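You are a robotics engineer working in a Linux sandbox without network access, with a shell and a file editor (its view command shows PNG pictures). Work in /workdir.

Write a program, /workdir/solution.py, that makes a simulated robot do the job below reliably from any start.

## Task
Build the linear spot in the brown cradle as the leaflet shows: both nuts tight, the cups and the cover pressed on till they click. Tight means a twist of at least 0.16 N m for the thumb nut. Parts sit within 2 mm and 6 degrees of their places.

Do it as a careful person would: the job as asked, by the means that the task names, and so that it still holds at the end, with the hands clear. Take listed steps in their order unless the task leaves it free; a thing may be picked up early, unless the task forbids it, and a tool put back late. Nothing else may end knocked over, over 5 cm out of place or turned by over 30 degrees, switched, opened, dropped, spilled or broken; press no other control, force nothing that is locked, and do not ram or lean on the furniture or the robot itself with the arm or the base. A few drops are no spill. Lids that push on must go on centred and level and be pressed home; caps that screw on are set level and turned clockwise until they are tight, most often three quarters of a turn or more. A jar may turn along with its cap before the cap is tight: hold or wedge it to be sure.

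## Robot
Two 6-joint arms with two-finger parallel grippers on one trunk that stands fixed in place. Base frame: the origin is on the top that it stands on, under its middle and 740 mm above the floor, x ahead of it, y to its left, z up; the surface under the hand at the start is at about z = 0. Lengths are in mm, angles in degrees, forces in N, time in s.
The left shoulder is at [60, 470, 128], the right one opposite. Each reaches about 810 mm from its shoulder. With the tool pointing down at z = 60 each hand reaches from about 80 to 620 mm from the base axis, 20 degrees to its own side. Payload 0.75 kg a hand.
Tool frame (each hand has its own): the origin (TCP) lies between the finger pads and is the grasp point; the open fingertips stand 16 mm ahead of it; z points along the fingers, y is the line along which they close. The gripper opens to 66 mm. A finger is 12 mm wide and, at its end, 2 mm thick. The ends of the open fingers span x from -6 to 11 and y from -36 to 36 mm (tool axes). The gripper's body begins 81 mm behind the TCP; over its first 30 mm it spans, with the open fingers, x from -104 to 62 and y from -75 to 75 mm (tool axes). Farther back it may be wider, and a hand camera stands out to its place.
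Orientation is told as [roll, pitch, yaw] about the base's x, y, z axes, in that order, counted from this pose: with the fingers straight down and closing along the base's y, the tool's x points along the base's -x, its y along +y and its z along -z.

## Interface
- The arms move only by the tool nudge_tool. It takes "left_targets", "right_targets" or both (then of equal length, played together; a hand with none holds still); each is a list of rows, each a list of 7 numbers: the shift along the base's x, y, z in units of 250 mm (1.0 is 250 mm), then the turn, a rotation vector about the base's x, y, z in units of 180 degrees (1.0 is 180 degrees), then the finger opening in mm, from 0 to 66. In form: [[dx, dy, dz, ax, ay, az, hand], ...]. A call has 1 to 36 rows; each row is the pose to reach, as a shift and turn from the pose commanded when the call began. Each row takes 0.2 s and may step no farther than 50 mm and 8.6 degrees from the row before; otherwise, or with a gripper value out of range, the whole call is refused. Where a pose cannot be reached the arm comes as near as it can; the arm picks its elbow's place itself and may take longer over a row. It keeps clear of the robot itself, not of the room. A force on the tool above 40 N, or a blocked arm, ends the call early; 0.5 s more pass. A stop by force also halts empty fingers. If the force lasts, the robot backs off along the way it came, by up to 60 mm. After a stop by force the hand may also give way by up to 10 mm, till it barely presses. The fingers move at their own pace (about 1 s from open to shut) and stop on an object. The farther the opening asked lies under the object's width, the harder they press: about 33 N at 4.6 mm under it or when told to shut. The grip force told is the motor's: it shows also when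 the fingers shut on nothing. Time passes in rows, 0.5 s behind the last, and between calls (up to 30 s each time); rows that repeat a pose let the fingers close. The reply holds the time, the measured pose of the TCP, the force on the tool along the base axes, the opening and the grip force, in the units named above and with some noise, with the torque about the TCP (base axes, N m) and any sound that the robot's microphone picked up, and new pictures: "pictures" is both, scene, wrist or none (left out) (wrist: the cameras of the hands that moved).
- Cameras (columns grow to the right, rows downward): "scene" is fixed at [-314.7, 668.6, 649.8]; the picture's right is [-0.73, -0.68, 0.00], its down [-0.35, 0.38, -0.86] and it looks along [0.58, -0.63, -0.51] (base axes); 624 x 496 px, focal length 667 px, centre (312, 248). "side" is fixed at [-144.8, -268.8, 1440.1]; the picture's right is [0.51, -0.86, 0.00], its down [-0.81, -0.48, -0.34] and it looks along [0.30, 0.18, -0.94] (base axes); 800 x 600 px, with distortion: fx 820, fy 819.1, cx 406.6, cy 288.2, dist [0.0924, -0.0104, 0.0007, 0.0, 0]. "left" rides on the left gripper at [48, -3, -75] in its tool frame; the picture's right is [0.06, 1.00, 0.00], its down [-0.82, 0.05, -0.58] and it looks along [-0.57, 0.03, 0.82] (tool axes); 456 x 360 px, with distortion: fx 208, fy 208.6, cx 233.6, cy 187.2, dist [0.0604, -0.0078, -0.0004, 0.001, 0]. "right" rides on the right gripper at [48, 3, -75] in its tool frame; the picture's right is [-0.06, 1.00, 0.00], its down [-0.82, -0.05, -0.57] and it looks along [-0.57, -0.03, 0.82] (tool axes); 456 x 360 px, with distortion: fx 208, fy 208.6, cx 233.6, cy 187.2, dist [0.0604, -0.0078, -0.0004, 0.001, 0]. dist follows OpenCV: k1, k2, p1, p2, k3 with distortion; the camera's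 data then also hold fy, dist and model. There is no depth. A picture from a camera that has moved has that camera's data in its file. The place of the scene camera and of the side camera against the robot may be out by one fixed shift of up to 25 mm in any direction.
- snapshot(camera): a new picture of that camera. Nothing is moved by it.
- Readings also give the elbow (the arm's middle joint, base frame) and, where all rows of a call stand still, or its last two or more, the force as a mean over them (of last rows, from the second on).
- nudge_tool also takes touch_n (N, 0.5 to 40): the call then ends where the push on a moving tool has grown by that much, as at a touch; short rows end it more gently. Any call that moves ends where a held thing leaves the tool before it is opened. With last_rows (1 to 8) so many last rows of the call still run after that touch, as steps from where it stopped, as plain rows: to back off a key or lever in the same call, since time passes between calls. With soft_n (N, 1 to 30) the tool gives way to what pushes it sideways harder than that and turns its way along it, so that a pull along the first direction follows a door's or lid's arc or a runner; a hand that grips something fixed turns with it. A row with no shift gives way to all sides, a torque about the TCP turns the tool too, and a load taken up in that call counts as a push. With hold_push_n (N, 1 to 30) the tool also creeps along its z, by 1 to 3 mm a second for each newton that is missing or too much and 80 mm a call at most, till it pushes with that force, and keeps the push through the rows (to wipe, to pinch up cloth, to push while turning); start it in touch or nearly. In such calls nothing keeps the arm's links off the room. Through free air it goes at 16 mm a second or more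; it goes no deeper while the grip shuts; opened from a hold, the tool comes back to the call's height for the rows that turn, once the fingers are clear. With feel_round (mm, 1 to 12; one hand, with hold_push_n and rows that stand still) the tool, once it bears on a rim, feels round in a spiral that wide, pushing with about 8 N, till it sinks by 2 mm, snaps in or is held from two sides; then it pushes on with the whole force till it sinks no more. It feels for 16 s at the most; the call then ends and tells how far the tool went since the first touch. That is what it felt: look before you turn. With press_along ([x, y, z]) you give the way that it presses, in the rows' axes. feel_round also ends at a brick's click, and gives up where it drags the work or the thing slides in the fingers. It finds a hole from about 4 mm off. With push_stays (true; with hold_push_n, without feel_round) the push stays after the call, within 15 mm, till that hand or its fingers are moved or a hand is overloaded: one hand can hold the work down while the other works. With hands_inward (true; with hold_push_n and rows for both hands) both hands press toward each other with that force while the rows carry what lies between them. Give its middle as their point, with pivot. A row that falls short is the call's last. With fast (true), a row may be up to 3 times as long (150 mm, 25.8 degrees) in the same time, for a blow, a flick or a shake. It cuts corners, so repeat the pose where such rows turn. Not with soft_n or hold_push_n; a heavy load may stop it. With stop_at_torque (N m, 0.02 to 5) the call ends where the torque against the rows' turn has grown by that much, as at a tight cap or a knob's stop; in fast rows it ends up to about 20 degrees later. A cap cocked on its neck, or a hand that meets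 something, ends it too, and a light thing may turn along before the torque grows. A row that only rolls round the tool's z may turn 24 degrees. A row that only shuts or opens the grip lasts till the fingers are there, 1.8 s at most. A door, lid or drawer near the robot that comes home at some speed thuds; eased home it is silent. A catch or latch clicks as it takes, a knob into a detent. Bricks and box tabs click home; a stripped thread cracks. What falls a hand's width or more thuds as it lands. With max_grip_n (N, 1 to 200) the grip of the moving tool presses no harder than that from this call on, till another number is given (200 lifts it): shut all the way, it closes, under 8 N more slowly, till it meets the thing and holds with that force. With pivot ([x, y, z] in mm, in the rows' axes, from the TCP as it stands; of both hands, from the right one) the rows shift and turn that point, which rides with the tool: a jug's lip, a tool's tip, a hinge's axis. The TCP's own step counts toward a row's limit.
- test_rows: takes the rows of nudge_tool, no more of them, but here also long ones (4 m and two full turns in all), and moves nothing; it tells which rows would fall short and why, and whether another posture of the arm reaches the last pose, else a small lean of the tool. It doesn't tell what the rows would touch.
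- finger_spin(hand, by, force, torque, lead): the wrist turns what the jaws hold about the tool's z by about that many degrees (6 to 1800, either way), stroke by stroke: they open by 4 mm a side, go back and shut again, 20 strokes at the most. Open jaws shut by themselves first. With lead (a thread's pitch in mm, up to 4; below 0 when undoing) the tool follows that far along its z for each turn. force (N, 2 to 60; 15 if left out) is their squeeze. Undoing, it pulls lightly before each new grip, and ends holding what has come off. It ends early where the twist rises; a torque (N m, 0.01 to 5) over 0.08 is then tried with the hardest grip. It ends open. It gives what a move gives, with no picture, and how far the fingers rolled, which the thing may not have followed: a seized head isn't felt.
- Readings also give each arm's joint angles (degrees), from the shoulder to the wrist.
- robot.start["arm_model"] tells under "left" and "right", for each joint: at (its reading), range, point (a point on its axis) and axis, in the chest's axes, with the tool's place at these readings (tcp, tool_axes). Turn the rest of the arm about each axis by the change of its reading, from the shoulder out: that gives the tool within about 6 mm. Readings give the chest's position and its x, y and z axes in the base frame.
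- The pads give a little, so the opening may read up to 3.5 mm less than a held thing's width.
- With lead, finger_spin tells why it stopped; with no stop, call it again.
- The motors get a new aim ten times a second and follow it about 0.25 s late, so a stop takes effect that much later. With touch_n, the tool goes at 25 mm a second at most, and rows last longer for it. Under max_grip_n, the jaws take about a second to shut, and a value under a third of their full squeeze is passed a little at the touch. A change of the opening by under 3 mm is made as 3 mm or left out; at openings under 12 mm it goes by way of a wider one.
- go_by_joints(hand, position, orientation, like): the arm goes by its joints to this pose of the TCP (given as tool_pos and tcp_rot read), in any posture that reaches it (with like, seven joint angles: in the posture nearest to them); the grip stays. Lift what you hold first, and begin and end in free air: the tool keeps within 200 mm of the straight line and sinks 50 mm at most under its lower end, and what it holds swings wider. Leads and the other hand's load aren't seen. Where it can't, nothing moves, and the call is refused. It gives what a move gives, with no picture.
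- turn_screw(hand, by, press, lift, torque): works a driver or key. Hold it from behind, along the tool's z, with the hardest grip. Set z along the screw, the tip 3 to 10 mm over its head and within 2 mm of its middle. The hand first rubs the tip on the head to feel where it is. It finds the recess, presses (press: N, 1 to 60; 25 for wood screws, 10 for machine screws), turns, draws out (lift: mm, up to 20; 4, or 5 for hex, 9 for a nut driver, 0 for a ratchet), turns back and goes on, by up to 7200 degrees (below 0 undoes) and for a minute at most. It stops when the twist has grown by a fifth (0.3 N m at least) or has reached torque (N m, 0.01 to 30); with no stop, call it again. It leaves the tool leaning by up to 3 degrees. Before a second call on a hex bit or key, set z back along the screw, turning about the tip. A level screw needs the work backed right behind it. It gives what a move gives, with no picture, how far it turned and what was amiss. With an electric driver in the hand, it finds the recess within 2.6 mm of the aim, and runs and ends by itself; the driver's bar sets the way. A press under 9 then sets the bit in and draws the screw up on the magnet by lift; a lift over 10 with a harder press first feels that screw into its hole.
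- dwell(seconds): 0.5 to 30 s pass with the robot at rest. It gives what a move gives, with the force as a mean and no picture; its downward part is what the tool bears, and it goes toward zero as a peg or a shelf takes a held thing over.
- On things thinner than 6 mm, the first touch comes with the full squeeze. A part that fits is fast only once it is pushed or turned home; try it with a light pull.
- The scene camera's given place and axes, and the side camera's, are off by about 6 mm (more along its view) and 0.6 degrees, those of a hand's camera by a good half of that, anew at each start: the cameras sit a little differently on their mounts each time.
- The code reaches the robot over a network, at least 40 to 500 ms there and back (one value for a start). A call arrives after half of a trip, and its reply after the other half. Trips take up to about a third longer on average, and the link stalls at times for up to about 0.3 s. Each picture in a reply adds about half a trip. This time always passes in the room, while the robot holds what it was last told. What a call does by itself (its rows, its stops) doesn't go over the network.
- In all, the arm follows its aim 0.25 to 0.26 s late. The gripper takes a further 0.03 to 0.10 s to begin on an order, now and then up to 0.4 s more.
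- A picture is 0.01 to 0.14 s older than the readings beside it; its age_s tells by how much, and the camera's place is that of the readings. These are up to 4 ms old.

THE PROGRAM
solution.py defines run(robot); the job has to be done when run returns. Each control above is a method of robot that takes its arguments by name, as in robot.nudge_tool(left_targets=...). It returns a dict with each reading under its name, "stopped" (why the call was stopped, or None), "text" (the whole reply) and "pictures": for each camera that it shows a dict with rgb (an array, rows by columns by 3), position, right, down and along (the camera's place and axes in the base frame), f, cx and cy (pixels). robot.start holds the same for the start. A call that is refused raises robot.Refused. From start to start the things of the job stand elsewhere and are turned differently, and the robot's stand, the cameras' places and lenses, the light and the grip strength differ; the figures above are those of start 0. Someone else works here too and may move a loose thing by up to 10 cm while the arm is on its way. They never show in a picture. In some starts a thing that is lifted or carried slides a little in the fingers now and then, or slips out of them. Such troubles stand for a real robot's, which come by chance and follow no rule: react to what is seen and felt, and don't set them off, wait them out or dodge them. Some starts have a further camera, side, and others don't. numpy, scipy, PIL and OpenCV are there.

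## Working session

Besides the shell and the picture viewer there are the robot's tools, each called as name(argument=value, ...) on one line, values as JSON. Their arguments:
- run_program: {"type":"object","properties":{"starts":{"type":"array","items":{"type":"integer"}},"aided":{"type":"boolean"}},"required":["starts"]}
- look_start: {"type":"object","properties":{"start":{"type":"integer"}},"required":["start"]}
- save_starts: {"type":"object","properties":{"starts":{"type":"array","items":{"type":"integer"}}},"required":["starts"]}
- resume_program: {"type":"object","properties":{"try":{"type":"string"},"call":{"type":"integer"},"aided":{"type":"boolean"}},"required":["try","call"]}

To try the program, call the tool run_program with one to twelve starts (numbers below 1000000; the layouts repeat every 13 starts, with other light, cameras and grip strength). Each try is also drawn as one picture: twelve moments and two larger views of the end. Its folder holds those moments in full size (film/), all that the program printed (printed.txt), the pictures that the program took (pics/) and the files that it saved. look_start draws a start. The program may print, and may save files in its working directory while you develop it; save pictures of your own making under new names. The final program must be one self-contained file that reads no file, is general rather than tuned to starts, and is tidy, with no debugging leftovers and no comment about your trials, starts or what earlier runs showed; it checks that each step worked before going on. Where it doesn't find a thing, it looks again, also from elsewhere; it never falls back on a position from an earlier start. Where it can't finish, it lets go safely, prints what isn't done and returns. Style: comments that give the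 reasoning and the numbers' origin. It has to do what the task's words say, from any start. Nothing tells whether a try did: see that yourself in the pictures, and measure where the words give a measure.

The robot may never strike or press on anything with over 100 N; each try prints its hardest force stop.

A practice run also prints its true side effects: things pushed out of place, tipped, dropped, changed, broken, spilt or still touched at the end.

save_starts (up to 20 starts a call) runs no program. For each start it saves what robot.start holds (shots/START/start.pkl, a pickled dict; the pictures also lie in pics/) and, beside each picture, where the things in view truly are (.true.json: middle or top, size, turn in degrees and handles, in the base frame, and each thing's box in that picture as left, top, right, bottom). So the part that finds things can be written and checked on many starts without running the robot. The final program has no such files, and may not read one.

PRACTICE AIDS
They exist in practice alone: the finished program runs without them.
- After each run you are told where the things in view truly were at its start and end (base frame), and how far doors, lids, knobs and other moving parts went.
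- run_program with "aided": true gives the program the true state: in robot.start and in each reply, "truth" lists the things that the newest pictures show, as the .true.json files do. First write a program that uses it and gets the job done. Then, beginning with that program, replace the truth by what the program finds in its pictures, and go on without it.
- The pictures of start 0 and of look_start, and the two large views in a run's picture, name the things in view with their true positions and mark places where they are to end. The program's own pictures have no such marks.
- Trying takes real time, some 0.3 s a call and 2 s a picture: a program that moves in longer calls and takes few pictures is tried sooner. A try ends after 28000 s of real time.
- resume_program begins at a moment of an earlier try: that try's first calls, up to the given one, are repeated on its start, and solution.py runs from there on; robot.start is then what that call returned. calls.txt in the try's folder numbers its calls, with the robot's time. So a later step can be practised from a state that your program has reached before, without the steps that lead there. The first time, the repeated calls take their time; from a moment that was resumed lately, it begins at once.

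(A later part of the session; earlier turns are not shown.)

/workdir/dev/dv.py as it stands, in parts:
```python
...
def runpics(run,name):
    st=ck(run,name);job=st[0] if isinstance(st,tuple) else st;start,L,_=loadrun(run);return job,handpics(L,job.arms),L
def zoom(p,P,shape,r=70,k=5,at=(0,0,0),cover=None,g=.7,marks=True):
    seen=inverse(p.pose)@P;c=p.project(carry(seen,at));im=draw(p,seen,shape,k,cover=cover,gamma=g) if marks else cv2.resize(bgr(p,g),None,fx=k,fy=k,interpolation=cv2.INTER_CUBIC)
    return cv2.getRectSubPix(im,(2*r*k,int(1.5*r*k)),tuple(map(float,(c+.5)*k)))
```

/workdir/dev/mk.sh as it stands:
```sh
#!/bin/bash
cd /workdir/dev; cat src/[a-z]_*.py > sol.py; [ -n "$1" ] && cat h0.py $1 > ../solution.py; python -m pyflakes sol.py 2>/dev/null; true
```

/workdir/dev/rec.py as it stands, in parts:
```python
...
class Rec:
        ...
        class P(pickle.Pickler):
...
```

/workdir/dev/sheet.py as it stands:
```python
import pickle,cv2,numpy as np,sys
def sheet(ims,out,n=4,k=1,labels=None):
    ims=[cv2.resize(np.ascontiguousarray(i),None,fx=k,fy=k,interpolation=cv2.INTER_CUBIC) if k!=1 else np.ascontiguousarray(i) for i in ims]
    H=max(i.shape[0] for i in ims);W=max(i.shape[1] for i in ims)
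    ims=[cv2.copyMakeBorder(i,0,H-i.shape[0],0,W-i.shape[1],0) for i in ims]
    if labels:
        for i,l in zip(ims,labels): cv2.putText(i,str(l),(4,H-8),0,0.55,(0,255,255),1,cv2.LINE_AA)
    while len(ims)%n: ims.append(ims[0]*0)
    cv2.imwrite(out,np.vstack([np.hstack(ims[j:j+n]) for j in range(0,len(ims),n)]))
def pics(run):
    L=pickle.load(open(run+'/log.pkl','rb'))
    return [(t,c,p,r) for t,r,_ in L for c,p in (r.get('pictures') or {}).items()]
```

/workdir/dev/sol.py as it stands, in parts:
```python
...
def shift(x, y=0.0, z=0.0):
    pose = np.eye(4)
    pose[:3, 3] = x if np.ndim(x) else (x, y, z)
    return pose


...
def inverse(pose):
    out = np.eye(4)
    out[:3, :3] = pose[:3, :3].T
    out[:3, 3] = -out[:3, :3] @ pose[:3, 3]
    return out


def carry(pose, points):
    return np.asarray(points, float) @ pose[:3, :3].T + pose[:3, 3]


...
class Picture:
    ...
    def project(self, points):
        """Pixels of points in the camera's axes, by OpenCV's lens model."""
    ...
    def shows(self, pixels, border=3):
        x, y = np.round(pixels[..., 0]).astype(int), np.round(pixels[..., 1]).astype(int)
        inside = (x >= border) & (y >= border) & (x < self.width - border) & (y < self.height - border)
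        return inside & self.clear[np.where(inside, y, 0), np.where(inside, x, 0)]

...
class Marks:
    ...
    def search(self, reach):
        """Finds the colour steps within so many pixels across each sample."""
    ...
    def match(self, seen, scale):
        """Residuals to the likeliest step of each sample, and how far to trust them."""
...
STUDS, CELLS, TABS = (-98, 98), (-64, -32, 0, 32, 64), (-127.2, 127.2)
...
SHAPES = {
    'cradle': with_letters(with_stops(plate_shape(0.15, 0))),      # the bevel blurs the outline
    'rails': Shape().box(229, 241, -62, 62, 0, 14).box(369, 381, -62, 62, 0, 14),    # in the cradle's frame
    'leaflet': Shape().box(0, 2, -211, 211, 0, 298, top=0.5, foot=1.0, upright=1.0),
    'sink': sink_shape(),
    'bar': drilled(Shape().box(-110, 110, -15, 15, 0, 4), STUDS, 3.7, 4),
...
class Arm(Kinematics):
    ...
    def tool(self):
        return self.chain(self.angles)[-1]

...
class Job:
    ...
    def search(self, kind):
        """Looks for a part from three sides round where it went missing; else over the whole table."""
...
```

```bash
cd /workdir; grep -h "seat lens" runs/040_*/out.txt | cut -c1-100 | head -50
```

```text
  seat lens [-0.23  0.06 -0.48 -0.09 -0.17 -0.  ] 0.73 29
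  seat lens [ 0.37  0.41 -0.13 -0.1   0.16 -0.  ] 0.46 18
  seat lens [ 0.   -0.52  0.61 -0.72 -0.5  -0.02] 0.56 36
  seat lens [-1.03 -0.14 -0.17 -0.24 -0.54 -0.01] 0.6 35
  seat lens [-0.52  0.21 -0.87  0.3  -0.18  0.  ] 0.85 32
  seat lens [ 0.66  1.16  4.33 -0.3   0.1  -0.  ] 0.25 35
  seat lens [ 0.06  1.87  4.32 -0.35 -0.28 -0.  ] 0.24 36
  seat lens [ 0.73  0.62  0.13 -0.19  0.24 -0.01] 0.67 30
  seat lens [-0.16 -0.74 -0.74 -0.    0.31 -0.01] 0.84 29
  seat lens [-0.11  0.49  0.53 -0.22 -0.4  -0.  ] 0.72 29
  seat lens [ 0.79  0.27 -0.26 -0.08  0.2   0.  ] 0.48 12
  seat lens [-1.08 -0.43  2.51  0.04 -0.47 -0.01] 0.82 40
  seat lens [ 0.14  0.05  0.1  -0.09 -0.08 -0.  ] 0.63 29
  seat lens [-0.3  -0.77 -0.96  0.08  0.24 -0.  ] 0.83 28
  seat lens [-0.85  0.42  7.84  0.2  -0.59  0.  ] 0.38 36
  seat lens [ 0.27 -0.91 -0.05  0.33  0.08  0.  ] 0.55 29
  seat lens [ 0.54 -0.35 -1.14  0.2   1.05  0.  ] 0.78 30
  seat lens [ 0.11 -0.04 -1.29 -0.02  0.69 -0.  ] 0.88 27
  seat lens [ 0.3  -0.33  1.32  0.1  -0.32  0.  ] 0.63 60
  seat lens [-0.07  0.21 -0.53  1.   -0.67 -0.02] 0.91 48
  seat lens [-0.18 -0.64 -0.08  0.12 -0.02 -0.  ] 0.36 21
  seat lens [ 0.06 -0.44 -1.5   0.2   0.61  0.01] 0.77 28
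  seat lens [ 1.07  0.3   8.44 -0.04  0.3   0.  ] 0.31 17
  seat lens [ 0.11 -0.21  8.11  0.03 -0.39  0.  ] 0.46 27
  seat lens [-0.71  0.53 -0.29 -0.08  0.04 -0.  ] 0.94 21
  seat lens [ 2.13 -1.07  4.6   0.24  0.47  0.  ] 0.31 17
  seat lens [ 2.54  0.54 -0.14 -0.13  0.65 -0.  ] 0.4 12
  seat lens [ 0.91  0.78  0.16 -0.18  0.2  -0.  ] 0.49 15
  seat lens [ 0.72 -0.92 -0.12  0.22  0.18  0.  ] 0.4 12
  seat lens [ 0.06 -1.33  0.44  0.25 -0.15 -0.  ] 0.18 34
  seat lens [ 0.61 -0.68  4.11  0.11  0.07  0.  ] 0.47 38
  seat lens [ 0.12 -0.28  4.02  0.03  0.1   0.  ] 0.32 27
  seat lens [-0.29 -0.71 -0.52  0.13  0.14 -0.  ] 0.49 29
  seat lens [-0.46 -1.82  4.18  0.35 -0.44  0.  ] 0.5 34
```

```bash
cd /workdir/dev; cat > t12.py <<'E'
from dv import *
import re
ims=[];labs=[]
for s in range(29,39):
    run=f'040_start{s}';txt=open(f'/workdir/runs/{run}/out.txt').read()
    cks=[int(x) for x in re.findall(r'CHECKPOINT (\d+)',txt)]
    first=int(re.search(r'LENS (\d+)',txt).group(1))
    job,V,L=runpics(run,str(max(c for c in cks if c<=first)))
    car=[t for t in job.room.built if t.kind=='carrier'][0]
    # the last picture before each checkpoint in the lens phase
    n=0
    for c in cks:
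        if c>first and L[c-1][0]=='lens' and n<3:
            p=[v for v in V if v.call<=c][-1];n+=1
            tip=p.tool[:3,3];cells=[car.pose@shift(x,0,2) for x in CELLS];P=min(cells,key=lambda P:np.linalg.norm(P[:2,3]-tip[:2]))
            ims.append(zoom(p,P,SHAPES['lens'],r=48,k=3,at=(0,0,8),g=1.3,marks=False));labs.append(f'{s} {p.call}')
sheet(ims,'v/a.png',6,1,labs)
E
python t12.py
```

```text
(no output)
```

View /workdir/dev/v/a.png

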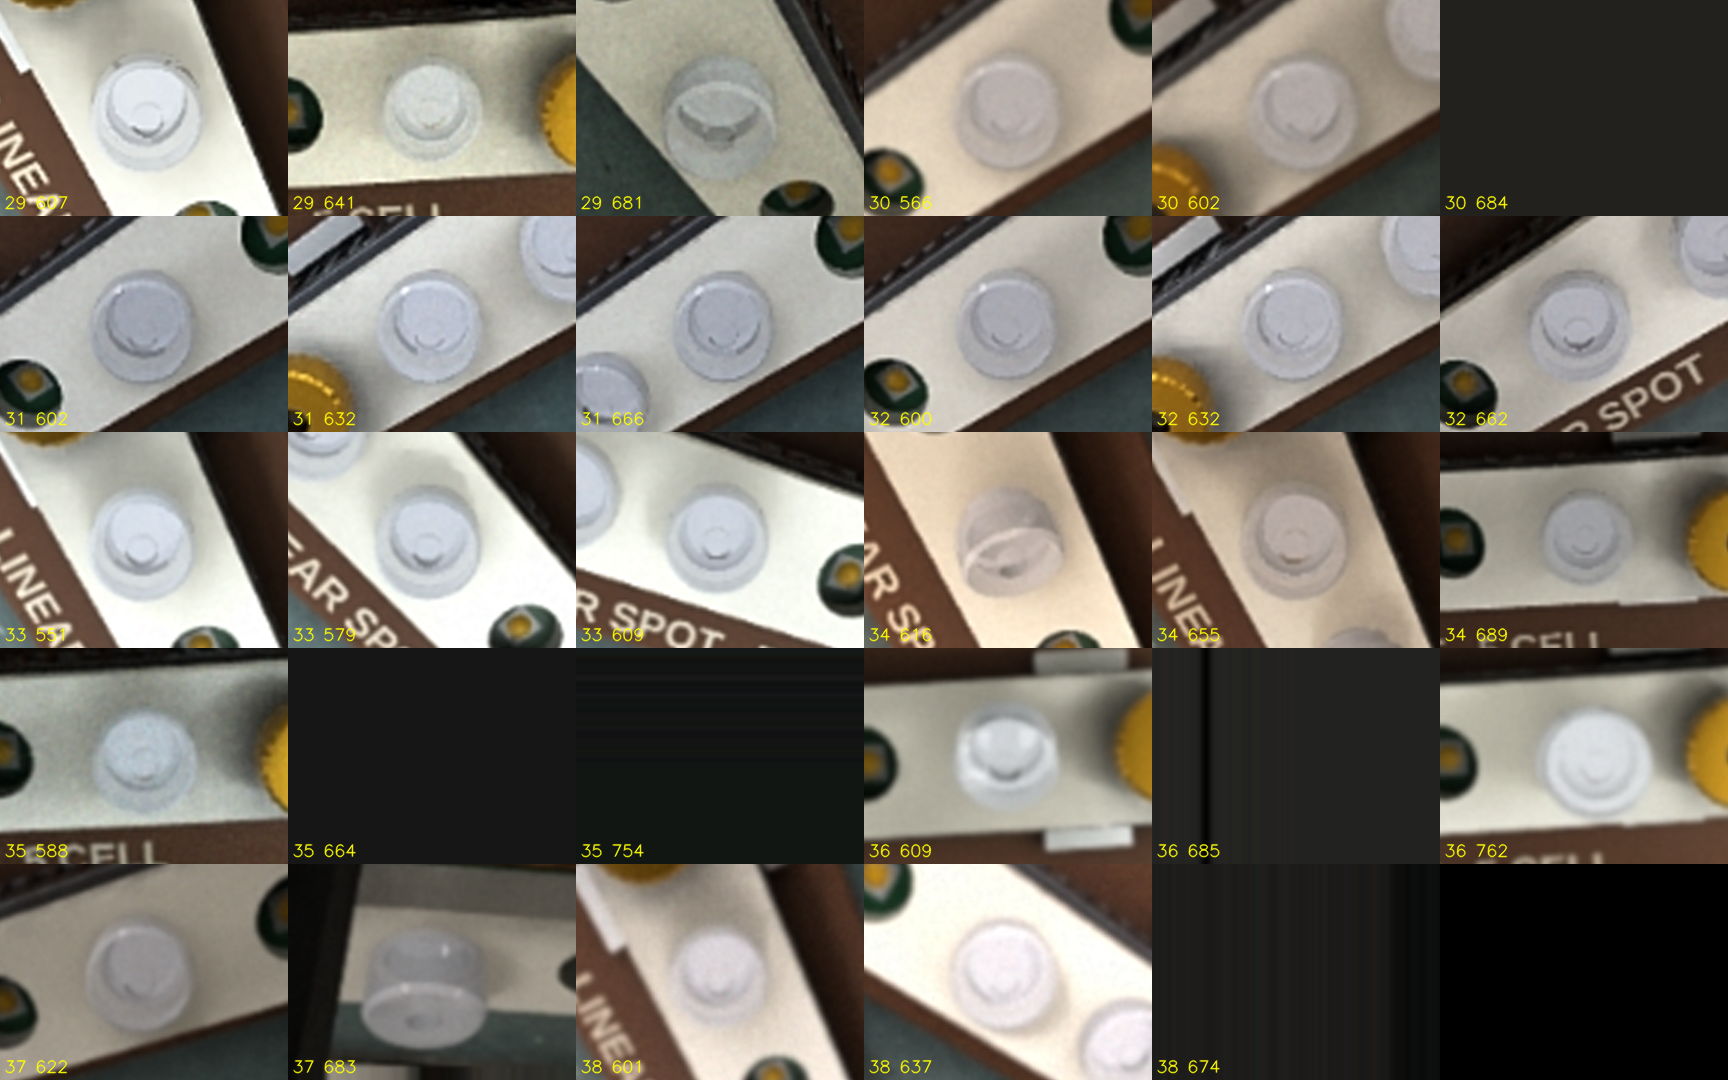

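```bash
cd /workdir; for s in 31 33; do echo == $s; awk '/^LENS/{n++} n>=4' runs/040_start$s/out.txt | grep -v "aligned\|CHECKP\|real\|refit\|stops so far\|settled" | head -34 | cut -c1-150; done
```

```text
== 31
LENS 666 1548 left True 5.9 [432.44  85.22  -0.5 ] [378.39   3.83  47.6 ] tilt 19 9.0
  at grasp [ 0.19  0.13 -0.74 -0.43  0.1  -0.18]
  in hand [ 1.04 -0.29 -0.14  0.05 -4.   -0.02] 0.93 15 19.2
  in hand [ 0.   -0.01  0.17  0.03 -0.03  0.  ] 0.93 15 19.2
  in hand [-2.37 -0.   -7.49 -0.    0.44 -0.  ] 0.91 15 19.2
  measured [ 0.4  -0.19 -0.16  0.04  0.02  0.  ] 0.94 off [-0.55  0.    6.54  0.31 -0.04  0.16]
  measured [ 0.02 -0.   -0.02  0.    0.    0.  ] 0.94 off [-0.57 -0.02  6.53  0.28  0.    0.15]
  lowered to 48.6 701 [ 0.95 -1.58 -4.79 -0.89 -0.56  0.21] [-0.1, 1.3, -0.1]
  seat lens [ 0.79  0.27 -0.26 -0.08  0.2   0.  ] 0.48 12
  sink at [ -0.16  -0.24 179.74]
LENS 706 1646 right True 7.1 [504.89 -39.33  -0.63] [378.27 -28.23  47.6 ] tilt 21 9.0
  at grasp [-0.11  0.18  0.18 -0.24  0.65 -0.01]
  in hand [ 0.22  0.    0.28  0.08 -0.16  0.  ] 0.91 29 19.2
  in hand [ 0.07 -0.    0.06  0.04 -0.36  0.  ] 0.83 28 19.2
  in hand [ 0.02  0.09 -0.04  0.13 -0.03  0.  ] 0.83 28 19.2
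  measured [ 0.2   0.1  -0.13 -0.    0.11 -0.  ] 0.78 off [ 0.66 -0.73  4.79  0.17  0.07  0.23]
  measured [-0.04  0.   -0.07  0.01  0.01  0.  ] 0.81 off [ 0.74 -0.71  4.82  0.2   0.04  0.22]
  lowered to 48.6 734 [ 0.91 -0.48 -5.42  0.71  0.69  0.05] [0.0, 0.2, 1.5]
  seat lens [-1.08 -0.43  2.51  0.04 -0.47 -0.01] 0.82 40
  sink at [ -0.38  -0.29 179.82]
CUP 739 1718 right True 0.1 [ 364.5  -563.39    0.34] [378.18 -60.71  53.6 ] tilt 5 9.0
  at grasp [-0.49 -0.01 -0.8   0.82 -0.08 -0.43]
  in hand [-0.07  0.97  0.09  0.01 -0.    0.  ] 0.95 39 26.5
  in hand [-0.27  0.03  0.38 -0.09 -0.41  0.  ] 0.95 37 26.2
  in hand [ 0.17 -0.13 -0.52  0.76 -0.56 -0.01] 0.86 38 26.0
  measured [-0.17  0.12 -0.39  0.06 -0.29 -0.  ] 0.91 off [-0.37 -1.26  5.92  0.33 -0.35  0.26]
  measured [ 0.21  0.11  0.06 -0.01 -0.02 -0.  ] 0.88 off [ 1.2  -0.85  5.85  0.3  -0.74  0.09]
  lowered to 59.0 769 [-0.48  0.41 -4.15  1.06  0.39  0.03] [-0.4, -2.1, 0.2]
  seat cup [ 0.54  0.06  1.69 -0.14 -0.23 -0.  ] 0.86 59
  touch right 8.363188311567512 [-1.13  0.03  8.48  0.29  1.56 -0.12] 9.8 3.005767253427116
  pushed 12 [ 0.45  0.45 -0.18] 9.8 [-2.8, -2.4, 9.8]
  pushed 15 [ 0.61  0.43 -0.31] 9.8 [0.7, 0.9, 15.0]
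  pushed 18 [ 0.59  0.45 -0.4 ] 9.8 [0.1, 0.1, 16.3]
  # 791 {'heard': 'snap'}
== 33
LENS 609 1678 right True 5.3 [ 303.56 -378.38   -0.43] [379.72 -25.42  47.6 ] tilt 11 9.0
  at grasp [-0.66  0.07 -0.37 -0.28  0.49 -0.02]
  in hand [-0.05 -0.1   0.1   0.09 -0.07  0.  ] 0.95 21 19.6
  in hand [-0.02  0.03  0.14  0.07 -0.12  0.  ] 0.95 21 19.6
  in hand [-0.84  0.03 -4.71 -0.03  0.62 -0.  ] 0.88 17 19.6
  measured [-0.44 -0.57  0.17  0.15  0.42 -0.  ] 0.56 off [0.9  0.4  6.96 0.09 0.42 0.08]
  measured [ 0.13 -0.   -0.03 -0.01  0.06  0.  ] 0.61 off [-0.15  0.73  7.33  0.21  0.7   0.05]
  lowered to 48.6 638 [ 0.62 -0.62 -4.23 -0.7  -0.03  0.09] [1.6, 2.2, 0.5]
  seat lens [ 0.3  -0.33  1.32  0.1  -0.32  0.  ] 0.63 60
  sink at [   0.55   -0.8  -179.98]
LENS 644 1768 right True 6.2 [ 141.2  -336.36   -0.31] [379.81   6.69  47.6 ] tilt 19 9.0
  at grasp [ 0.32 -0.07 -0.21  0.67  1.14  0.33]
  in hand [ 0.   -0.58  0.09  0.04  0.01 -0.  ] 0.87 13 19.4
  in hand [-0.03 -0.01  0.14  0.    0.01 -0.  ] 0.87 13 19.4
  in hand [-0.66  0.32 -3.74 -0.21  0.38 -0.  ] 0.75 13 19.4
  measured [ 0.33 -0.11  0.51 -0.08 -0.1   0.  ] 0.64 off [ 1.59  1.24  7.72  0.14 -0.09  0.15]
  measured [-0.15 -0.02 -0.1   0.01 -0.05 -0.  ] 0.63 off [-0.76  1.57  8.9   0.18  0.44 -0.09]
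  lowered to 48.6 684 [-0.14 -0.82 -4.48 -1.13 -0.37  0.21] [0.8, 0.3, -1.0]
  seat lens [-0.07  0.21 -0.53  1.   -0.67 -0.02] 0.91 48
  sink at [  0.53  -0.88 179.94]
CUP 690 1892 left True 0.1 [140.02  23.17   0.6 ] [379.61  70.73  53.6 ] tilt 5 9.0
  at grasp [-0.15  0.11 -0.2   0.44  0.24 -0.16]
  in hand [-0.22 -0.19  0.03 -0.12 -0.05  0.01] 0.96 38 26.4
  in hand [-0.16 -0.02  0.29 -0.11 -0.28  0.  ] 0.96 38 26.4
  in hand [-0.13 -0.08  0.27  0.29  0.02  0.  ] 0.86 38 26.4
  measured [-0.2  -0.03 -0.13  0.07  0.09 -0.  ] 0.93 off [0.16 0.95 5.49 0.12 0.08 0.06]
  measured [ 0.02  0.02 -0.    0.01  0.01 -0.  ] 0.89 off [0.09 0.89 5.49 0.11 0.11 0.06]
  lowered to 59.0 716 [-1.56 -1.31 -3.45 -0.78  1.09 -0.01] [-2.3, 3.9, -0.5]
  seat cup [0.07 0.25 1.45 0.17 0.7  0.  ] 0.86 58
  touch left 7.563037531520067 [-0.92 -0.09  7.67  0.67  1.41  0.09] 10.2 2.988377500874826
  pushed 12 [-0.01  0.01 -0.41] 10.0 [-1.6, 1.2, 8.9]
  pushed 15 [ 0.    0.27 -0.69] 10.0 [-1.8, 1.6, 12.1]
  pushed 18 [-0.    0.19 -0.78] 9.9 [-0.3, 0.4, 16.3]
  pushed 21 [-0.15  0.33 -0.98] 9.9 [-2.0, 0.3, 18.0]
```

```bash
cd /workdir; python - <<'E'
import re,glob,numpy as np
for f in sorted(glob.glob('runs/04*/out.txt')+glob.glob('runs/039*/out.txt')):
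    kind=None;n=0
    for l in open(f):
        m=re.match(r'([A-Z]+) (\d+) \d+ (left|right)',l)
        if m:kind=m.group(1);call=m.group(2);n=0
        m=re.match(r'  (in hand|measured) \[(.*?)\] (\S+)',l)
        if m:
            v=np.array(m.group(2).split(),float);n+=1
            if kind!='LENS' and n>1 and (np.abs(v[:3]).max()>1.6 or np.abs(v[3:]).max()>2.5 or float(m.group(3))<.7):print(f[5:16],kind,call,n,l[:100].rstrip())
E
```

```text
039_start15 SINK 82 3   in hand [-1.92  0.36  0.34  0.9  -0.35  0.03] 0.87 103 35.6
039_start15 SINK 82 4   measured [ 0.35  0.05  0.84 -0.1   0.34 -0.04] 0.67 off [-0.54 -0.91  3.64 -0.37  0.58  0.06]
039_start20 SINK 110 2   in hand [ 4.5  -0.12 -0.84 -0.07  0.21 -0.01] 0.91 106 35.8
039_start20 SINK 110 4   measured [-3.74  0.1   1.12  0.72 -1.38  0.14] 0.56 off [-3.17 -0.13  3.73  0.61 -1.14  0.13]
039_start20 SINK 110 6   measured [ 0.09 -0.18  1.07 -0.1  -1.16  0.11] 0.55 off [-0.01 -0.16  3.98  0.58 -1.13  0.06]
039_start20 SINK 159 2   in hand [ 5.34 -0.13 -0.89 -0.16  0.64 -0.05] 0.81 106 35.8
039_start20 SINK 159 4   measured [-4.01  0.1   0.94  0.62 -0.8   0.13] 0.68 off [-4.67  0.2   3.5   0.48 -0.52  0.33]
039_start20 SINK 159 5   in hand [-4.46  0.38  0.5   0.71 -0.56  0.08] 0.77 104 35.8
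039_start20 SINK 159 6   measured [ 0.25 -0.01  0.49 -0.06 -0.2   0.07] 0.64 off [ 1.16  0.2   5.62 -0.01 -0.34 -0.12]
039_start20 BAR 210 4   measured [-2.53 -0.28  0.41  0.65 -0.38  0.05] 0.87 off [-2.97 -2.42  7.08  0.54 -0.02 -0.22]
040_start27 SINK 98 4   measured [-2.41  0.53 -0.46  1.14 -0.84  0.06] 0.88 off [-2.25 -0.5   4.18  1.06 -0.79 -0.15]
040_start28 SINK 98 3   in hand [-5.45  0.03  0.62  0.24 -0.44 -0.02] 0.75 98 35.6
040_start28 SINK 98 4   measured [ 2.49  0.13 -0.43  1.21  0.11  0.12] 0.81 off [ 1.7   0.13  5.52  1.18  0.25 -0.11]
040_start28 BAR 151 2   in hand [-3.92 -0.07 -1.07  0.22 -0.04  0.19] 0.89 65 29.4
040_start28 BAR 151 4   measured [ 5.95 -0.07 -0.35  0.64  0.88 -0.26] 0.85 off [ 5.76 -1.73  4.48  0.49  0.88 -0.28]
040_start29 SINK 98 4   measured [-2.17  0.56 -0.85  0.99 -0.32  0.04] 0.83 off [-2.71 -1.84  3.17  0.73 -0.17 -0.22]
040_start29 BAR 148 4   measured [-1.15 -0.1   1.7   0.26  0.44  0.19] 0.91 off [ 0.53  0.21 10.26  0.42  0.07  0.15]
040_start30 SINK 98 3   in hand [-4.88  0.28  0.24  0.33 -0.31 -0.12] 0.88 99 35.7
040_start30 NUT 286 3   in hand [ 0.37  0.1   0.34 -0.07 -3.25  0.03] 0.88 31 21.8
040_start30 NUT 286 5   measured [ 0.12 -0.29  0.06  0.04  0.03  0.  ] 0.64 off [ 0.37 -0.66  6.25  0.08 -0.12 -0.02]
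040_start31 SINK 98 3   in hand [ 2.16 -0.08 -0.5  -0.24  0.08  0.02] 0.89 93 35.8
040_start31 SINK 98 4   measured [-2.79  0.24  0.28  0.73 -0.19  0.01] 0.86 off [-3.01 -0.87  4.17  0.51 -0.16 -0.02]
040_start33 SINK 98 4   measured [-3.73  0.66 -0.37  0.9  -0.82 -0.03] 0.83 off [-4.44 -0.8   3.47  0.72 -0.51 -0.19]
040_start33 BAR 144 4   measured [-2.09 -0.33  1.49  1.01  0.33  0.15] 0.93 off [-2.18 -0.94  7.1   0.88  0.35  0.01]
040_start34 SINK 98 2   in hand [-4.54 -0.35  1.45  0.38 -0.53  0.06] 0.87 101 35.7
040_start34 BAR 145 4   measured [-2.39 -0.35  1.89  0.9   0.21  0.24] 0.93 off [-2.11 -0.3   7.67  0.85  0.01  0.03]
040_start35 SINK 98 4   measured [-3.33  0.46 -0.53  1.   -0.53 -0.14] 0.79 off [-3.49 -1.55  2.64  0.75 -0.61 -0.16]
040_start35 BAR 150 4   measured [-2.55 -0.14  1.5   0.81 -0.03  0.08] 0.93 off [-1.72 -0.55  7.68  0.73  0.07  0.06]
040_start36 BAR 150 4   measured [-2.42 -0.02  1.18  0.3  -0.09 -0.  ] 0.81 off [-2.52 -1.36  6.41  0.23  0.17 -0.01]
040_start36 STRIP 198 4   measured [ 0.14  0.02 -1.    2.78 -0.05 -0.05] 0.9 off [-0.63 -1.85  5.58  2.64  0.23 -0.15]
040_start36 NUT 404 3   in hand [ 0.35  0.02  0.21 -0.02 -3.56 -0.  ] 0.79 31 21.2
040_start36 NUT 404 4   measured [-0.24 -0.52 -0.03  0.09  0.05 -0.  ] 0.55 off [ 0.98 -0.86  5.72 -0.12 -0.14 -0.13]
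040_start36 NUT 404 5   in hand [-0.49 -0.08 -0.01 -0.12  4.08  0.  ] 0.62 35 21.2
040_start36 NUT 404 6   measured [-0.12 -0.36 -0.1   0.03  0.03  0.  ] 0.59 off [-0.72  0.31  3.97  0.14  4.16 -0.1 ]
040_start37 SINK 98 3   in hand [-5.48  0.11  0.24  0.06 -0.7  -0.19] 0.72 95 35.7
040_start37 SINK 98 4   measured [ 3.32  0.25 -0.92  0.46 -0.02 -0.03] 0.75 off [ 4.41  0.85  3.18  0.48 -0.15  0.18]
040_start37 BAR 147 4   measured [-1.63 -0.36  1.53  0.43  0.47  0.17] 0.84 off [-1.    0.8   5.36  0.71  0.55  0.13]
040_start37 STRIP 190 4   measured [-0.   -0.01 -0.47  2.53  0.6  -0.07] 0.81 off [ 0.13 -1.12  5.05  2.53  0.61 -0.31]
040_start38 SINK 98 4   measured [-2.71  0.65 -0.48  1.12 -0.43 -0.14] 0.84 off [-2.45  2.    3.59  1.24 -0.3  -0.08]
040_start38 BAR 173 2   in hand [ 4.96  0.34 -4.1  -0.07 -0.32 -0.12] 0.97 67 29.5
040_start38 BAR 173 4   measured [-2.09 -0.24  2.54  2.4   1.08  0.1 ] 0.59 off [-3.09 -0.11  8.43  2.4   1.26  0.06]
040_start38 BAR 173 5   measured [-3.79  0.42  0.84 -0.71 -0.97  0.16] 0.92 off [-3.18  0.49  8.84 -0.75 -1.21 -0.01]
```

```bash
cd /workdir; for r in 040_start38 039_start20; do echo == $r; grep "^[A-Z]* [0-9]* [0-9]* \(left\|right\)\|in hand\|measured\|TROUBLE\|lowered" runs/$r/out.txt | awk '/^LENS/{n++} n<3' | cut -c1-125 | tail -n +9; done
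```

```text
== 040_start38
BAR 145 373 left True 6.2 [335.2  362.81  15.29] [385.44  45.44  40.  ] tilt 5 9.0
  in hand [ 0.14  1.   -0.14  0.15  0.02 -0.03] 0.89 65 29.5
  in hand [ 0.25 -0.02 -0.24  0.04 -0.2  -0.01] 0.9 66 29.5
STOP 164 bar stopped in row 7 (left hand): the held thing left the tool; the commanded pose is now the measured one
  # 164 {'stopped in row 7 (left hand)': 'the held thing left the tool; the commanded pose is now the measured one'}
TROUBLE 164 stopped in row 7 (left hand): the held thing left the tool; the commanded pose is now the measured one
BAR 173 440 left True 7.3 [302.46 292.28   1.19] [385.44  45.44  40.  ] tilt 3 9.0
  in hand [ 0.31 -0.3   0.04  0.15  0.06  0.13] 0.87 66 29.5
  in hand [ 4.96  0.34 -4.1  -0.07 -0.32 -0.12] 0.97 67 29.5
  in hand [-0.14  0.03 -0.15  0.27 -0.02 -0.07] 0.95 67 29.5
  measured [-2.09 -0.24  2.54  2.4   1.08  0.1 ] 0.59 off [-3.09 -0.11  8.43  2.4   1.26  0.06]
  measured [-3.79  0.42  0.84 -0.71 -0.97  0.16] 0.92 off [-3.18  0.49  8.84 -0.75 -1.21 -0.01]
  lowered to 59.0 207 [-0.54 -0.24 -5.25 -0.62  1.02 -0.  ] [0.7, -0.3, -3.4]
  lowered to 39.0 218 [ 0.12  0.2  -0.42 -1.49  1.93 -0.05] [4.7, -6.0, 3.7]
STRIP 224 572 left True 4.2 [409.09 373.    15.53] [385.32  45.63  44.  ] tilt 5 9.0
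  in hand [ 0.06 -0.15 -0.09  0.06 -0.26  0.  ] 0.77 42 28.8
  in hand [ 0.05  0.01 -0.29  0.21  0.39 -0.06] 0.8 42 28.8
  in hand [ 0.11  0.04 -0.05  0.36 -0.25 -0.04] 0.9 42 28.8
  measured [-0.16 -0.23  0.17  0.63  0.18  0.1 ] 0.79 off [-1.31  0.4   5.26  0.64  0.33  0.1 ]
  measured [ 0.06  0.07  0.03  0.14 -0.02  0.  ] 0.72 off [ 1.38  0.64  6.15  0.89 -0.36 -0.01]
  lowered to 59.0 254 [-0.46 -0.64 -4.71  0.02  0.83 -0.09] [1.1, -0.8, -1.0]
  lowered to 43.0 263 [ 0.26  0.64  1.18 -0.68  1.38  0.09] [2.2, -1.3, 3.0]
CARRIER 269 688 left True 2.1 [574.18 404.52   0.26] [384.99  45.99  45.6 ] tilt 5 9.0
  in hand [ 0.07 -0.17 -0.13 -0.2   0.04 -0.  ] 1.0 180 31.0
  in hand [-0.05  0.01  0.05  0.19 -0.04 -0.01] 1.0 180 31.0
  in hand [ 0.05  0.04 -0.07  0.23  0.02 -0.  ] 1.0 181 31.0
  measured [-0.17  0.04  0.16 -0.5   0.06  0.07] 0.98 off [ 1.18 -0.59  5.86 -0.35 -0.15 -0.17]
  measured [ 0.18 -0.28  0.08 -0.02 -0.05  0.02] 0.97 off [ 0.76  0.61  6.67 -0.1  -0.06  0.01]
  lowered to 59.0 299 [ 0.48  0.06 -3.51 -0.76  0.68 -0.11] [2.2, -1.4, 0.0]
  lowered to 44.6 309 [ 0.59  0.57  0.86 -1.69  1.4   0.11] [2.7, -3.1, 5.1]
NUT 315 806 left True 3.4 [450.41 147.43   0.15] [384.49 143.84  53.6 ] tilt 0 9.0
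  in hand [ 0.1  -1.39 -0.1   0.14  0.01  0.  ] 0.94 33 22.0
  in hand [ 0.19  0.01 -0.29  0.05  0.17 -0.  ] 0.99 33 22.0
  in hand [ 0.05  0.07  0.3   0.66 -0.63 -0.  ] 0.91 31 22.0
  measured [-0.06  0.27 -0.09 -0.05 -0.19 -0.  ] 0.8 off [-1.75 -0.67  4.62 -0.11  0.08 -0.05]
  measured [-0.13 -0.07 -0.08  0.03 -0.01 -0.  ] 0.75 off [ 0.74  0.09  5.75  0.06 -0.49 -0.12]
  lowered to 59.0 347 [ 0.24  0.63 -4.34 -0.16  0.86 -0.04] [0.4, -0.9, 3.5]
  lowered to 56.6 352 [ 0.54  0.36  5.97 -0.44  0.78 -0.  ] [0.1, 1.4, 2.3]
STOP 411 nut stopped in row 20 (left hand): the torque grew by the amount asked; the commanded pose is now the measured one
  # 411 {'stopped in row 20 (left hand)': 'the torque grew by the amount asked; the commanded pose is now the measured one'}
NUT 434 1142 right True 4.2 [ 334.49 -249.14    0.51] [386.42 -51.89  53.6 ] tilt 0 9.0
  in hand [ 0.18  0.69  0.16 -0.06 -0.02 -0.  ] 0.96 34 21.6
  in hand [-0.04  0.05  0.22  0.18 -0.24 -0.  ] 0.99 34 21.6
  in hand [-0.01  0.16 -0.1   0.2   0.23  0.  ] 0.8 34 21.6
  measured [ 0.    0.03 -0.11  0.14  0.06  0.  ] 0.94 off [ 1.88  0.28  9.54  0.07 -0.29 -0.12]
  measured [-0.34 -0.07 -0.21  0.01 -0.05  0.  ] 0.93 off [ 0.03  0.22  8.43  0.06  0.06 -0.09]
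  lowered to 59.0 469 [ 0.04  0.1  -4.    0.33  1.07  0.01] [1.2, 0.1, 1.3]
  lowered to 56.6 474 [ 0.39 -0.24  6.27  0.23  1.    0.02] [-1.1, -3.3, 0.1]
STOP 541 nut stopped in row 18 (right hand): the torque grew by the amount asked; the commanded pose is now the measured one
  # 541 {'stopped in row 18 (right hand)': 'the torque grew by the amount asked; the commanded pose is now the measured one'}
LENS 566 1506 left True 4.0 [163.33  99.35  -0.13] [385.39 109.27  47.6 ] tilt 3 9.0
  in hand [-0.3   0.37  0.01  0.13 -0.12 -0.  ] 0.87 23 19.4
  in hand [-0.08 -0.07  0.24  0.15 -0.58 -0.  ] 0.96 23 19.4
  in hand [ 0.91 -0.17 -7.93 -0.14 -3.95 -0.01] 0.88 26 19.4
  measured [-0.72 -0.1   0.07 -0.01 -0.05 -0.  ] 0.74 off [ 1.37 -0.67  5.4  -0.01  0.12 -0.24]
  measured [-0.12 -0.15 -0.03  0.03 -0.03  0.  ] 0.95 off [-0.25  1.01  5.79  0.51  0.39 -0.02]
  lowered to 48.6 596 [-0.73 -1.46 -6.66 -1.06  0.7   0.02] [-0.4, -0.6, -0.4]
TROUBLE 601 the lens is not seated
LENS 603 1598 left True 4.0 [269.01   2.53  -0.47] [385.62  77.27  47.6 ] tilt 3 9.0
  in hand [ 0.15 -0.44  0.23  0.15 -0.1  -0.  ] 1.0 22 19.3
  in hand [-0.05 -0.03  0.22  0.06 -0.55 -0.  ] 1.0 22 19.3
  in hand [-0.01  0.01  0.26 -0.05 -0.47  0.  ] 0.84 22 19.3
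  measured [-0.08 -0.22  0.15 -0.05  0.14  0.  ] 0.72 off [-1.77  1.59  5.06  0.17  0.53 -0.49]
  measured [ 0.23  0.25  0.09 -0.05  0.03 -0.  ] 0.82 off [ 0.25 -0.53  5.66 -0.42  0.06  0.05]
  lowered to 48.6 632 [ 0.13 -0.29 -4.87  0.62  0.35  0.12] [2.6, -2.4, 1.2]
== 039_start20
  in hand [ 4.5  -0.12 -0.84 -0.07  0.21 -0.01] 0.91 106 35.8
  in hand [-1.13 -0.08  0.77 -0.1   0.13 -0.03] 0.81 104 35.8
  measured [-3.74  0.1   1.12  0.72 -1.38  0.14] 0.56 off [-3.17 -0.13  3.73  0.61 -1.14  0.13]
  in hand [-0.57  0.36  0.09  0.8  -0.21 -0.03] 0.73 104 35.8
  measured [ 0.09 -0.18  1.07 -0.1  -1.16  0.11] 0.55 off [-0.01 -0.16  3.98  0.58 -1.13  0.06]
  in hand [-0.86  0.19  0.15  0.32 -0.19  0.06] 0.71 104 35.8
  lowered to 13.0 145 [ 0.61  0.73 -4.85  0.75 -0.32  0.27] [1.7, -1.5, -2.7]
  lowered to 8.5 149 [ 0.41  0.18  3.27  0.58 -0.2   0.01] [-0.4, 1.7, -3.6]
TROUBLE 155 the sink is not seated
SINK 159 369 left True 0.1 [378.27  41.37  13.87] [378.32  38.77  10.  ] tilt 5 9.0
  in hand [ 0.06 -0.63  0.2   0.04 -0.03  0.22] 0.79 104 35.8
  in hand [ 5.34 -0.13 -0.89 -0.16  0.64 -0.05] 0.81 106 35.8
  in hand [-0.86 -0.07  0.28 -0.16 -0.07  0.04] 0.81 105 35.8
  measured [-4.01  0.1   0.94  0.62 -0.8   0.13] 0.68 off [-4.67  0.2   3.5   0.48 -0.52  0.33]
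  in hand [-4.46  0.38  0.5   0.71 -0.56  0.08] 0.77 104 35.8
  measured [ 0.25 -0.01  0.49 -0.06 -0.2   0.07] 0.64 off [ 1.16  0.2   5.62 -0.01 -0.34 -0.12]
  in hand [ 0.49  0.04 -0.08  0.15  0.06 -0.05] 0.75 103 35.8
  lowered to 13.0 198 [ 1.08  0.18 -3.85 -0.19  0.67  0.12] [1.3, -1.1, -2.8]
  lowered to 8.5 204 [ 1.29  0.01  2.7   0.17  1.15 -0.08] [2.9, -3.3, -4.7]
BAR 210 484 left True 6.7 [332.5  346.84  14.1 ] [377.93  38.8   40.  ] tilt 5 9.0
  in hand [ 0.18 -0.19 -0.28 -0.03 -0.15  0.11] 0.89 65 29.5
  in hand [ 0.14  0.11 -0.54  0.15 -0.22 -0.05] 0.87 65 29.5
  in hand [ 0.48 -0.05  0.62  0.47  0.42  0.02] 0.92 66 29.5
  measured [-2.53 -0.28  0.41  0.65 -0.38  0.05] 0.87 off [-2.97 -2.42  7.08  0.54 -0.02 -0.22]
  measured [ 0.09  0.17  0.02  0.05 -0.02  0.03] 0.88 off [ 1.04  0.83  7.98  0.57 -0.06 -0.01]
  lowered to 59.0 246 [-0.52 -0.44 -5.06 -0.48  1.13  0.01] [0.8, 1.5, -3.4]
  lowered to 39.0 252 [-0.33 -0.14  2.84 -1.29  2.01 -0.01] [-1.0, 2.6, -2.6]
STRIP 258 596 left True 4.5 [446.99 361.46  10.59] [378.44  38.63  44.  ] tilt 5 9.0
  in hand [-0.49 -0.93 -0.36  0.19 -0.05 -0.13] 0.8 55 28.9
  in hand [-0.01 -0.03 -0.24  0.21 -0.01  0.01] 0.8 55 28.9
  in hand [ 0.11  0.12 -0.26  1.25 -0.1   0.1 ] 0.85 55 28.9
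  measured [-0.39 -0.19  0.47  0.55  0.24 -0.01] 0.83 off [-1.02 -0.28  5.48  0.34  0.7   0.04]
  measured [-0.1  -0.01  0.04  0.1  -0.02  0.  ] 0.78 off [-0.21  0.06  5.36  0.66  0.37  0.19]
  lowered to 59.0 291 [-0.84 -0.91 -2.65 -0.13  1.16 -0.14] [-2.8, 3.8, -1.8]
  lowered to 43.0 299 [ 0.37  0.35  0.36 -0.36  1.84  0.05] [2.1, -3.2, 1.3]
CARRIER 305 709 left True 1.7 [540.84 415.42  -0.02] [378.28  38.47  45.6 ] tilt 5 9.0
  in hand [ 0.   -0.04 -0.06 -0.65 -0.05 -0.11] 0.95 186 30.9
  in hand [ 0.05 -0.   -0.16  0.06 -0.02 -0.02] 0.97 186 30.9
  in hand [-0.06 -0.    0.06 -0.02  0.01 -0.02] 0.99 186 30.9
  measured [-0.07 -0.13  0.01  0.01  0.16 -0.11] 0.97 off [ 0.24 -1.68  4.39 -0.08  0.25 -0.26]
  measured [-0.06 -0.13  0.13 -0.18 -0.2   0.11] 0.91 off [ 0.09 -0.07  5.34  0.12  0.01  0.14]
  lowered to 59.0 335 [ 0.68  0.28 -5.19 -0.43  0.72 -0.03] [1.1, -1.9, -0.1]
  lowered to 44.6 343 [ 0.57  0.66  0.5  -1.    1.5  -0.02] [3.6, -5.2, 4.2]
NUT 349 811 right True 3.5 [292.13 -74.86   0.23] [379.16 -59.61  53.6 ] tilt 0 9.0
TROUBLE 352 the nut is not where it was
NUT 354 826 right True 3.5 [223.87 -65.28   0.29] [379.16 -59.61  53.6 ] tilt 0 9.0
  in hand [ 0.12  0.93  0.08 -0.23  0.02 -0.  ] 0.99 31 21.7
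  in hand [-0.06  0.08  0.3   0.12 -0.29 -0.  ] 0.98 31 21.7
  in hand [-0.31  0.12 -0.08 -0.12  1.8   0.02] 0.78 34 21.7
  measured [ 0.32 -0.7   0.01  0.21 -0.49  0.  ] 0.85 off [ 0.25  0.07  4.48  0.45 -0.25  0.03]
  measured [-0.05 -0.05  0.04  0.02 -0.13 -0.  ] 0.78 off [ 0.29 -0.01  4.73  0.47 -0.38  0.03]
  lowered to 59.0 386 [ 0.58 -0.37 -4.03  0.52  0.52 -0.02] [2.5, 2.9, 4.2]
  lowered to 56.6 390 [ 0.77 -0.3   6.33  0.57  0.2   0.02] [3.0, 2.9, 1.4]
STOP 444 nut stopped in row 14 (right hand): the torque grew by the amount asked; the commanded pose is now the measured one
  # 444 {'stopped in row 14 (right hand)': 'the torque grew by the amount asked; the commanded pose is now the measured one'}
NUT 474 1141 left True 3.3 [253.4  -4.2   0.3] [378.5  136.82  53.6 ] tilt 0 9.0
  in hand [ 0.06  0.09 -0.23  0.    0.15 -0.  ] 0.99 37 21.6
  in hand [ 0.04 -0.01 -0.07 -0.06  0.01 -0.  ] 0.99 38 21.6
  in hand [ 0.2  -0.06 -0.3  -0.37 -0.23 -0.  ] 0.92 37 21.6
  measured [-0.3   0.27 -0.01  0.12 -0.05 -0.  ] 0.95 off [ 0.18  1.03  5.05  0.12 -0.12  0.16]
  measured [-0.04  0.01  0.06  0.01 -0.08  0.  ] 0.89 off [ 0.37  0.56  5.22  0.04 -0.3   0.1 ]
  lowered to 59.0 501 [-0.41 -0.37 -4.93 -0.38  0.96  0.06] [1.8, -0.1, -0.5]
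  lowered to 56.6 506 [ 0.56  0.28  5.23 -0.31  0.75  0.13] [0.6, 0.7, 1.9]
STOP 561 nut stopped in row 18 (left hand): the torque grew by the amount asked; the commanded pose is now the measured one
  # 561 {'stopped in row 18 (left hand)': 'the torque grew by the amount asked; the commanded pose is now the measured one'}
```

```bash
cd /workdir/dev; cat > t13.py <<'E'
from dv import *
import re
ims=[];labs=[]
run='040_start31';job,V,L=runpics(run,'739')
car=[t for t in job.room.built if t.kind=='carrier'][0]
lens=min([t for t in job.room.built if t.kind=='lens'],key=lambda t:t.pose[1,3])
for p in V:
    if p.call>600 and p.shows(p.project(carry(inverse(p.pose)@lens.pose,(0,0,10)))) and np.linalg.norm(p.pose[:3,3]-lens.pose[:3,3])<200:
        ims.append(zoom(p,lens.pose,SHAPES['lens'],r=48,k=3,at=(0,0,8),g=1.1,marks=False));labs.append(f'{p.call} {p.tag}')
sheet(ims[-18:],'v/a.png',6,1,labs[-18:])
E
python t13.py; awk '/^CUP/{n++} n>=2' ../runs/040_start31/out.txt | grep "CUP\|lowered\|touch\|snap\|seat" | cut -c1-130 | head -24
```

```text
CUP 796 1850 right True 0.1 [ 277.64 -145.39    0.01] [378.15 -91.93  53.6 ] tilt 5 9.0
  lowered to 59.0 824 [-0.23  0.41 -3.81  1.11  0.91  0.08] [0.4, 0.5, -0.3]
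  seat cup [-0.52  0.38  1.78 -0.74 -0.03 -0.  ] 0.85 58
  touch right 7.460174115174979 [-1.22  1.17  7.57  1.16  0.91 -0.02] 10.8 2.978250985857145
  # 843 {'heard': 'snap'}
  seat cup [-0.18  0.44  0.88 -0.68 -0.01  0.  ] 0.87 58
CUP 848 1964 right True 0.8 [ 513.21 -110.02    0.09] [378.05 -27.91  53.6 ] tilt 13 9.0
  lowered to 59.0 875 [-0.89  1.42 -3.61  1.03  0.93 -0.01] [-1.9, -3.1, 0.1]
  seat cup [ 0.03  0.07  1.68  0.25 -0.41  0.01] 0.89 57
  touch right 7.475454398451461 [-0.32  0.09  7.55 -0.22  1.39 -0.05] 10.5 3.009411586024889
  # 896 {'heard': 'snap'}
  seat cup [-0.08  0.45  0.6   0.23 -0.91 -0.  ] 0.86 52
CUP 901 2076 right True 0.9 [ 194.9  -411.73    0.09] [ 378.48 -123.94   53.6 ] tilt 3 9.0
CUP 908 2089 right True 1.0 [ 194.66 -411.64    0.21] [ 378.48 -123.94   53.6 ] tilt 3 9.0
CUP 915 2097 right True 1.0 [ 194.82 -411.68    0.28] [ 378.48 -123.94   53.6 ] tilt 3 9.0
CUP 922 2106 right True 1.1 [ 194.74 -411.85    0.28] [ 378.48 -123.94   53.6 ] tilt 3 9.0
```

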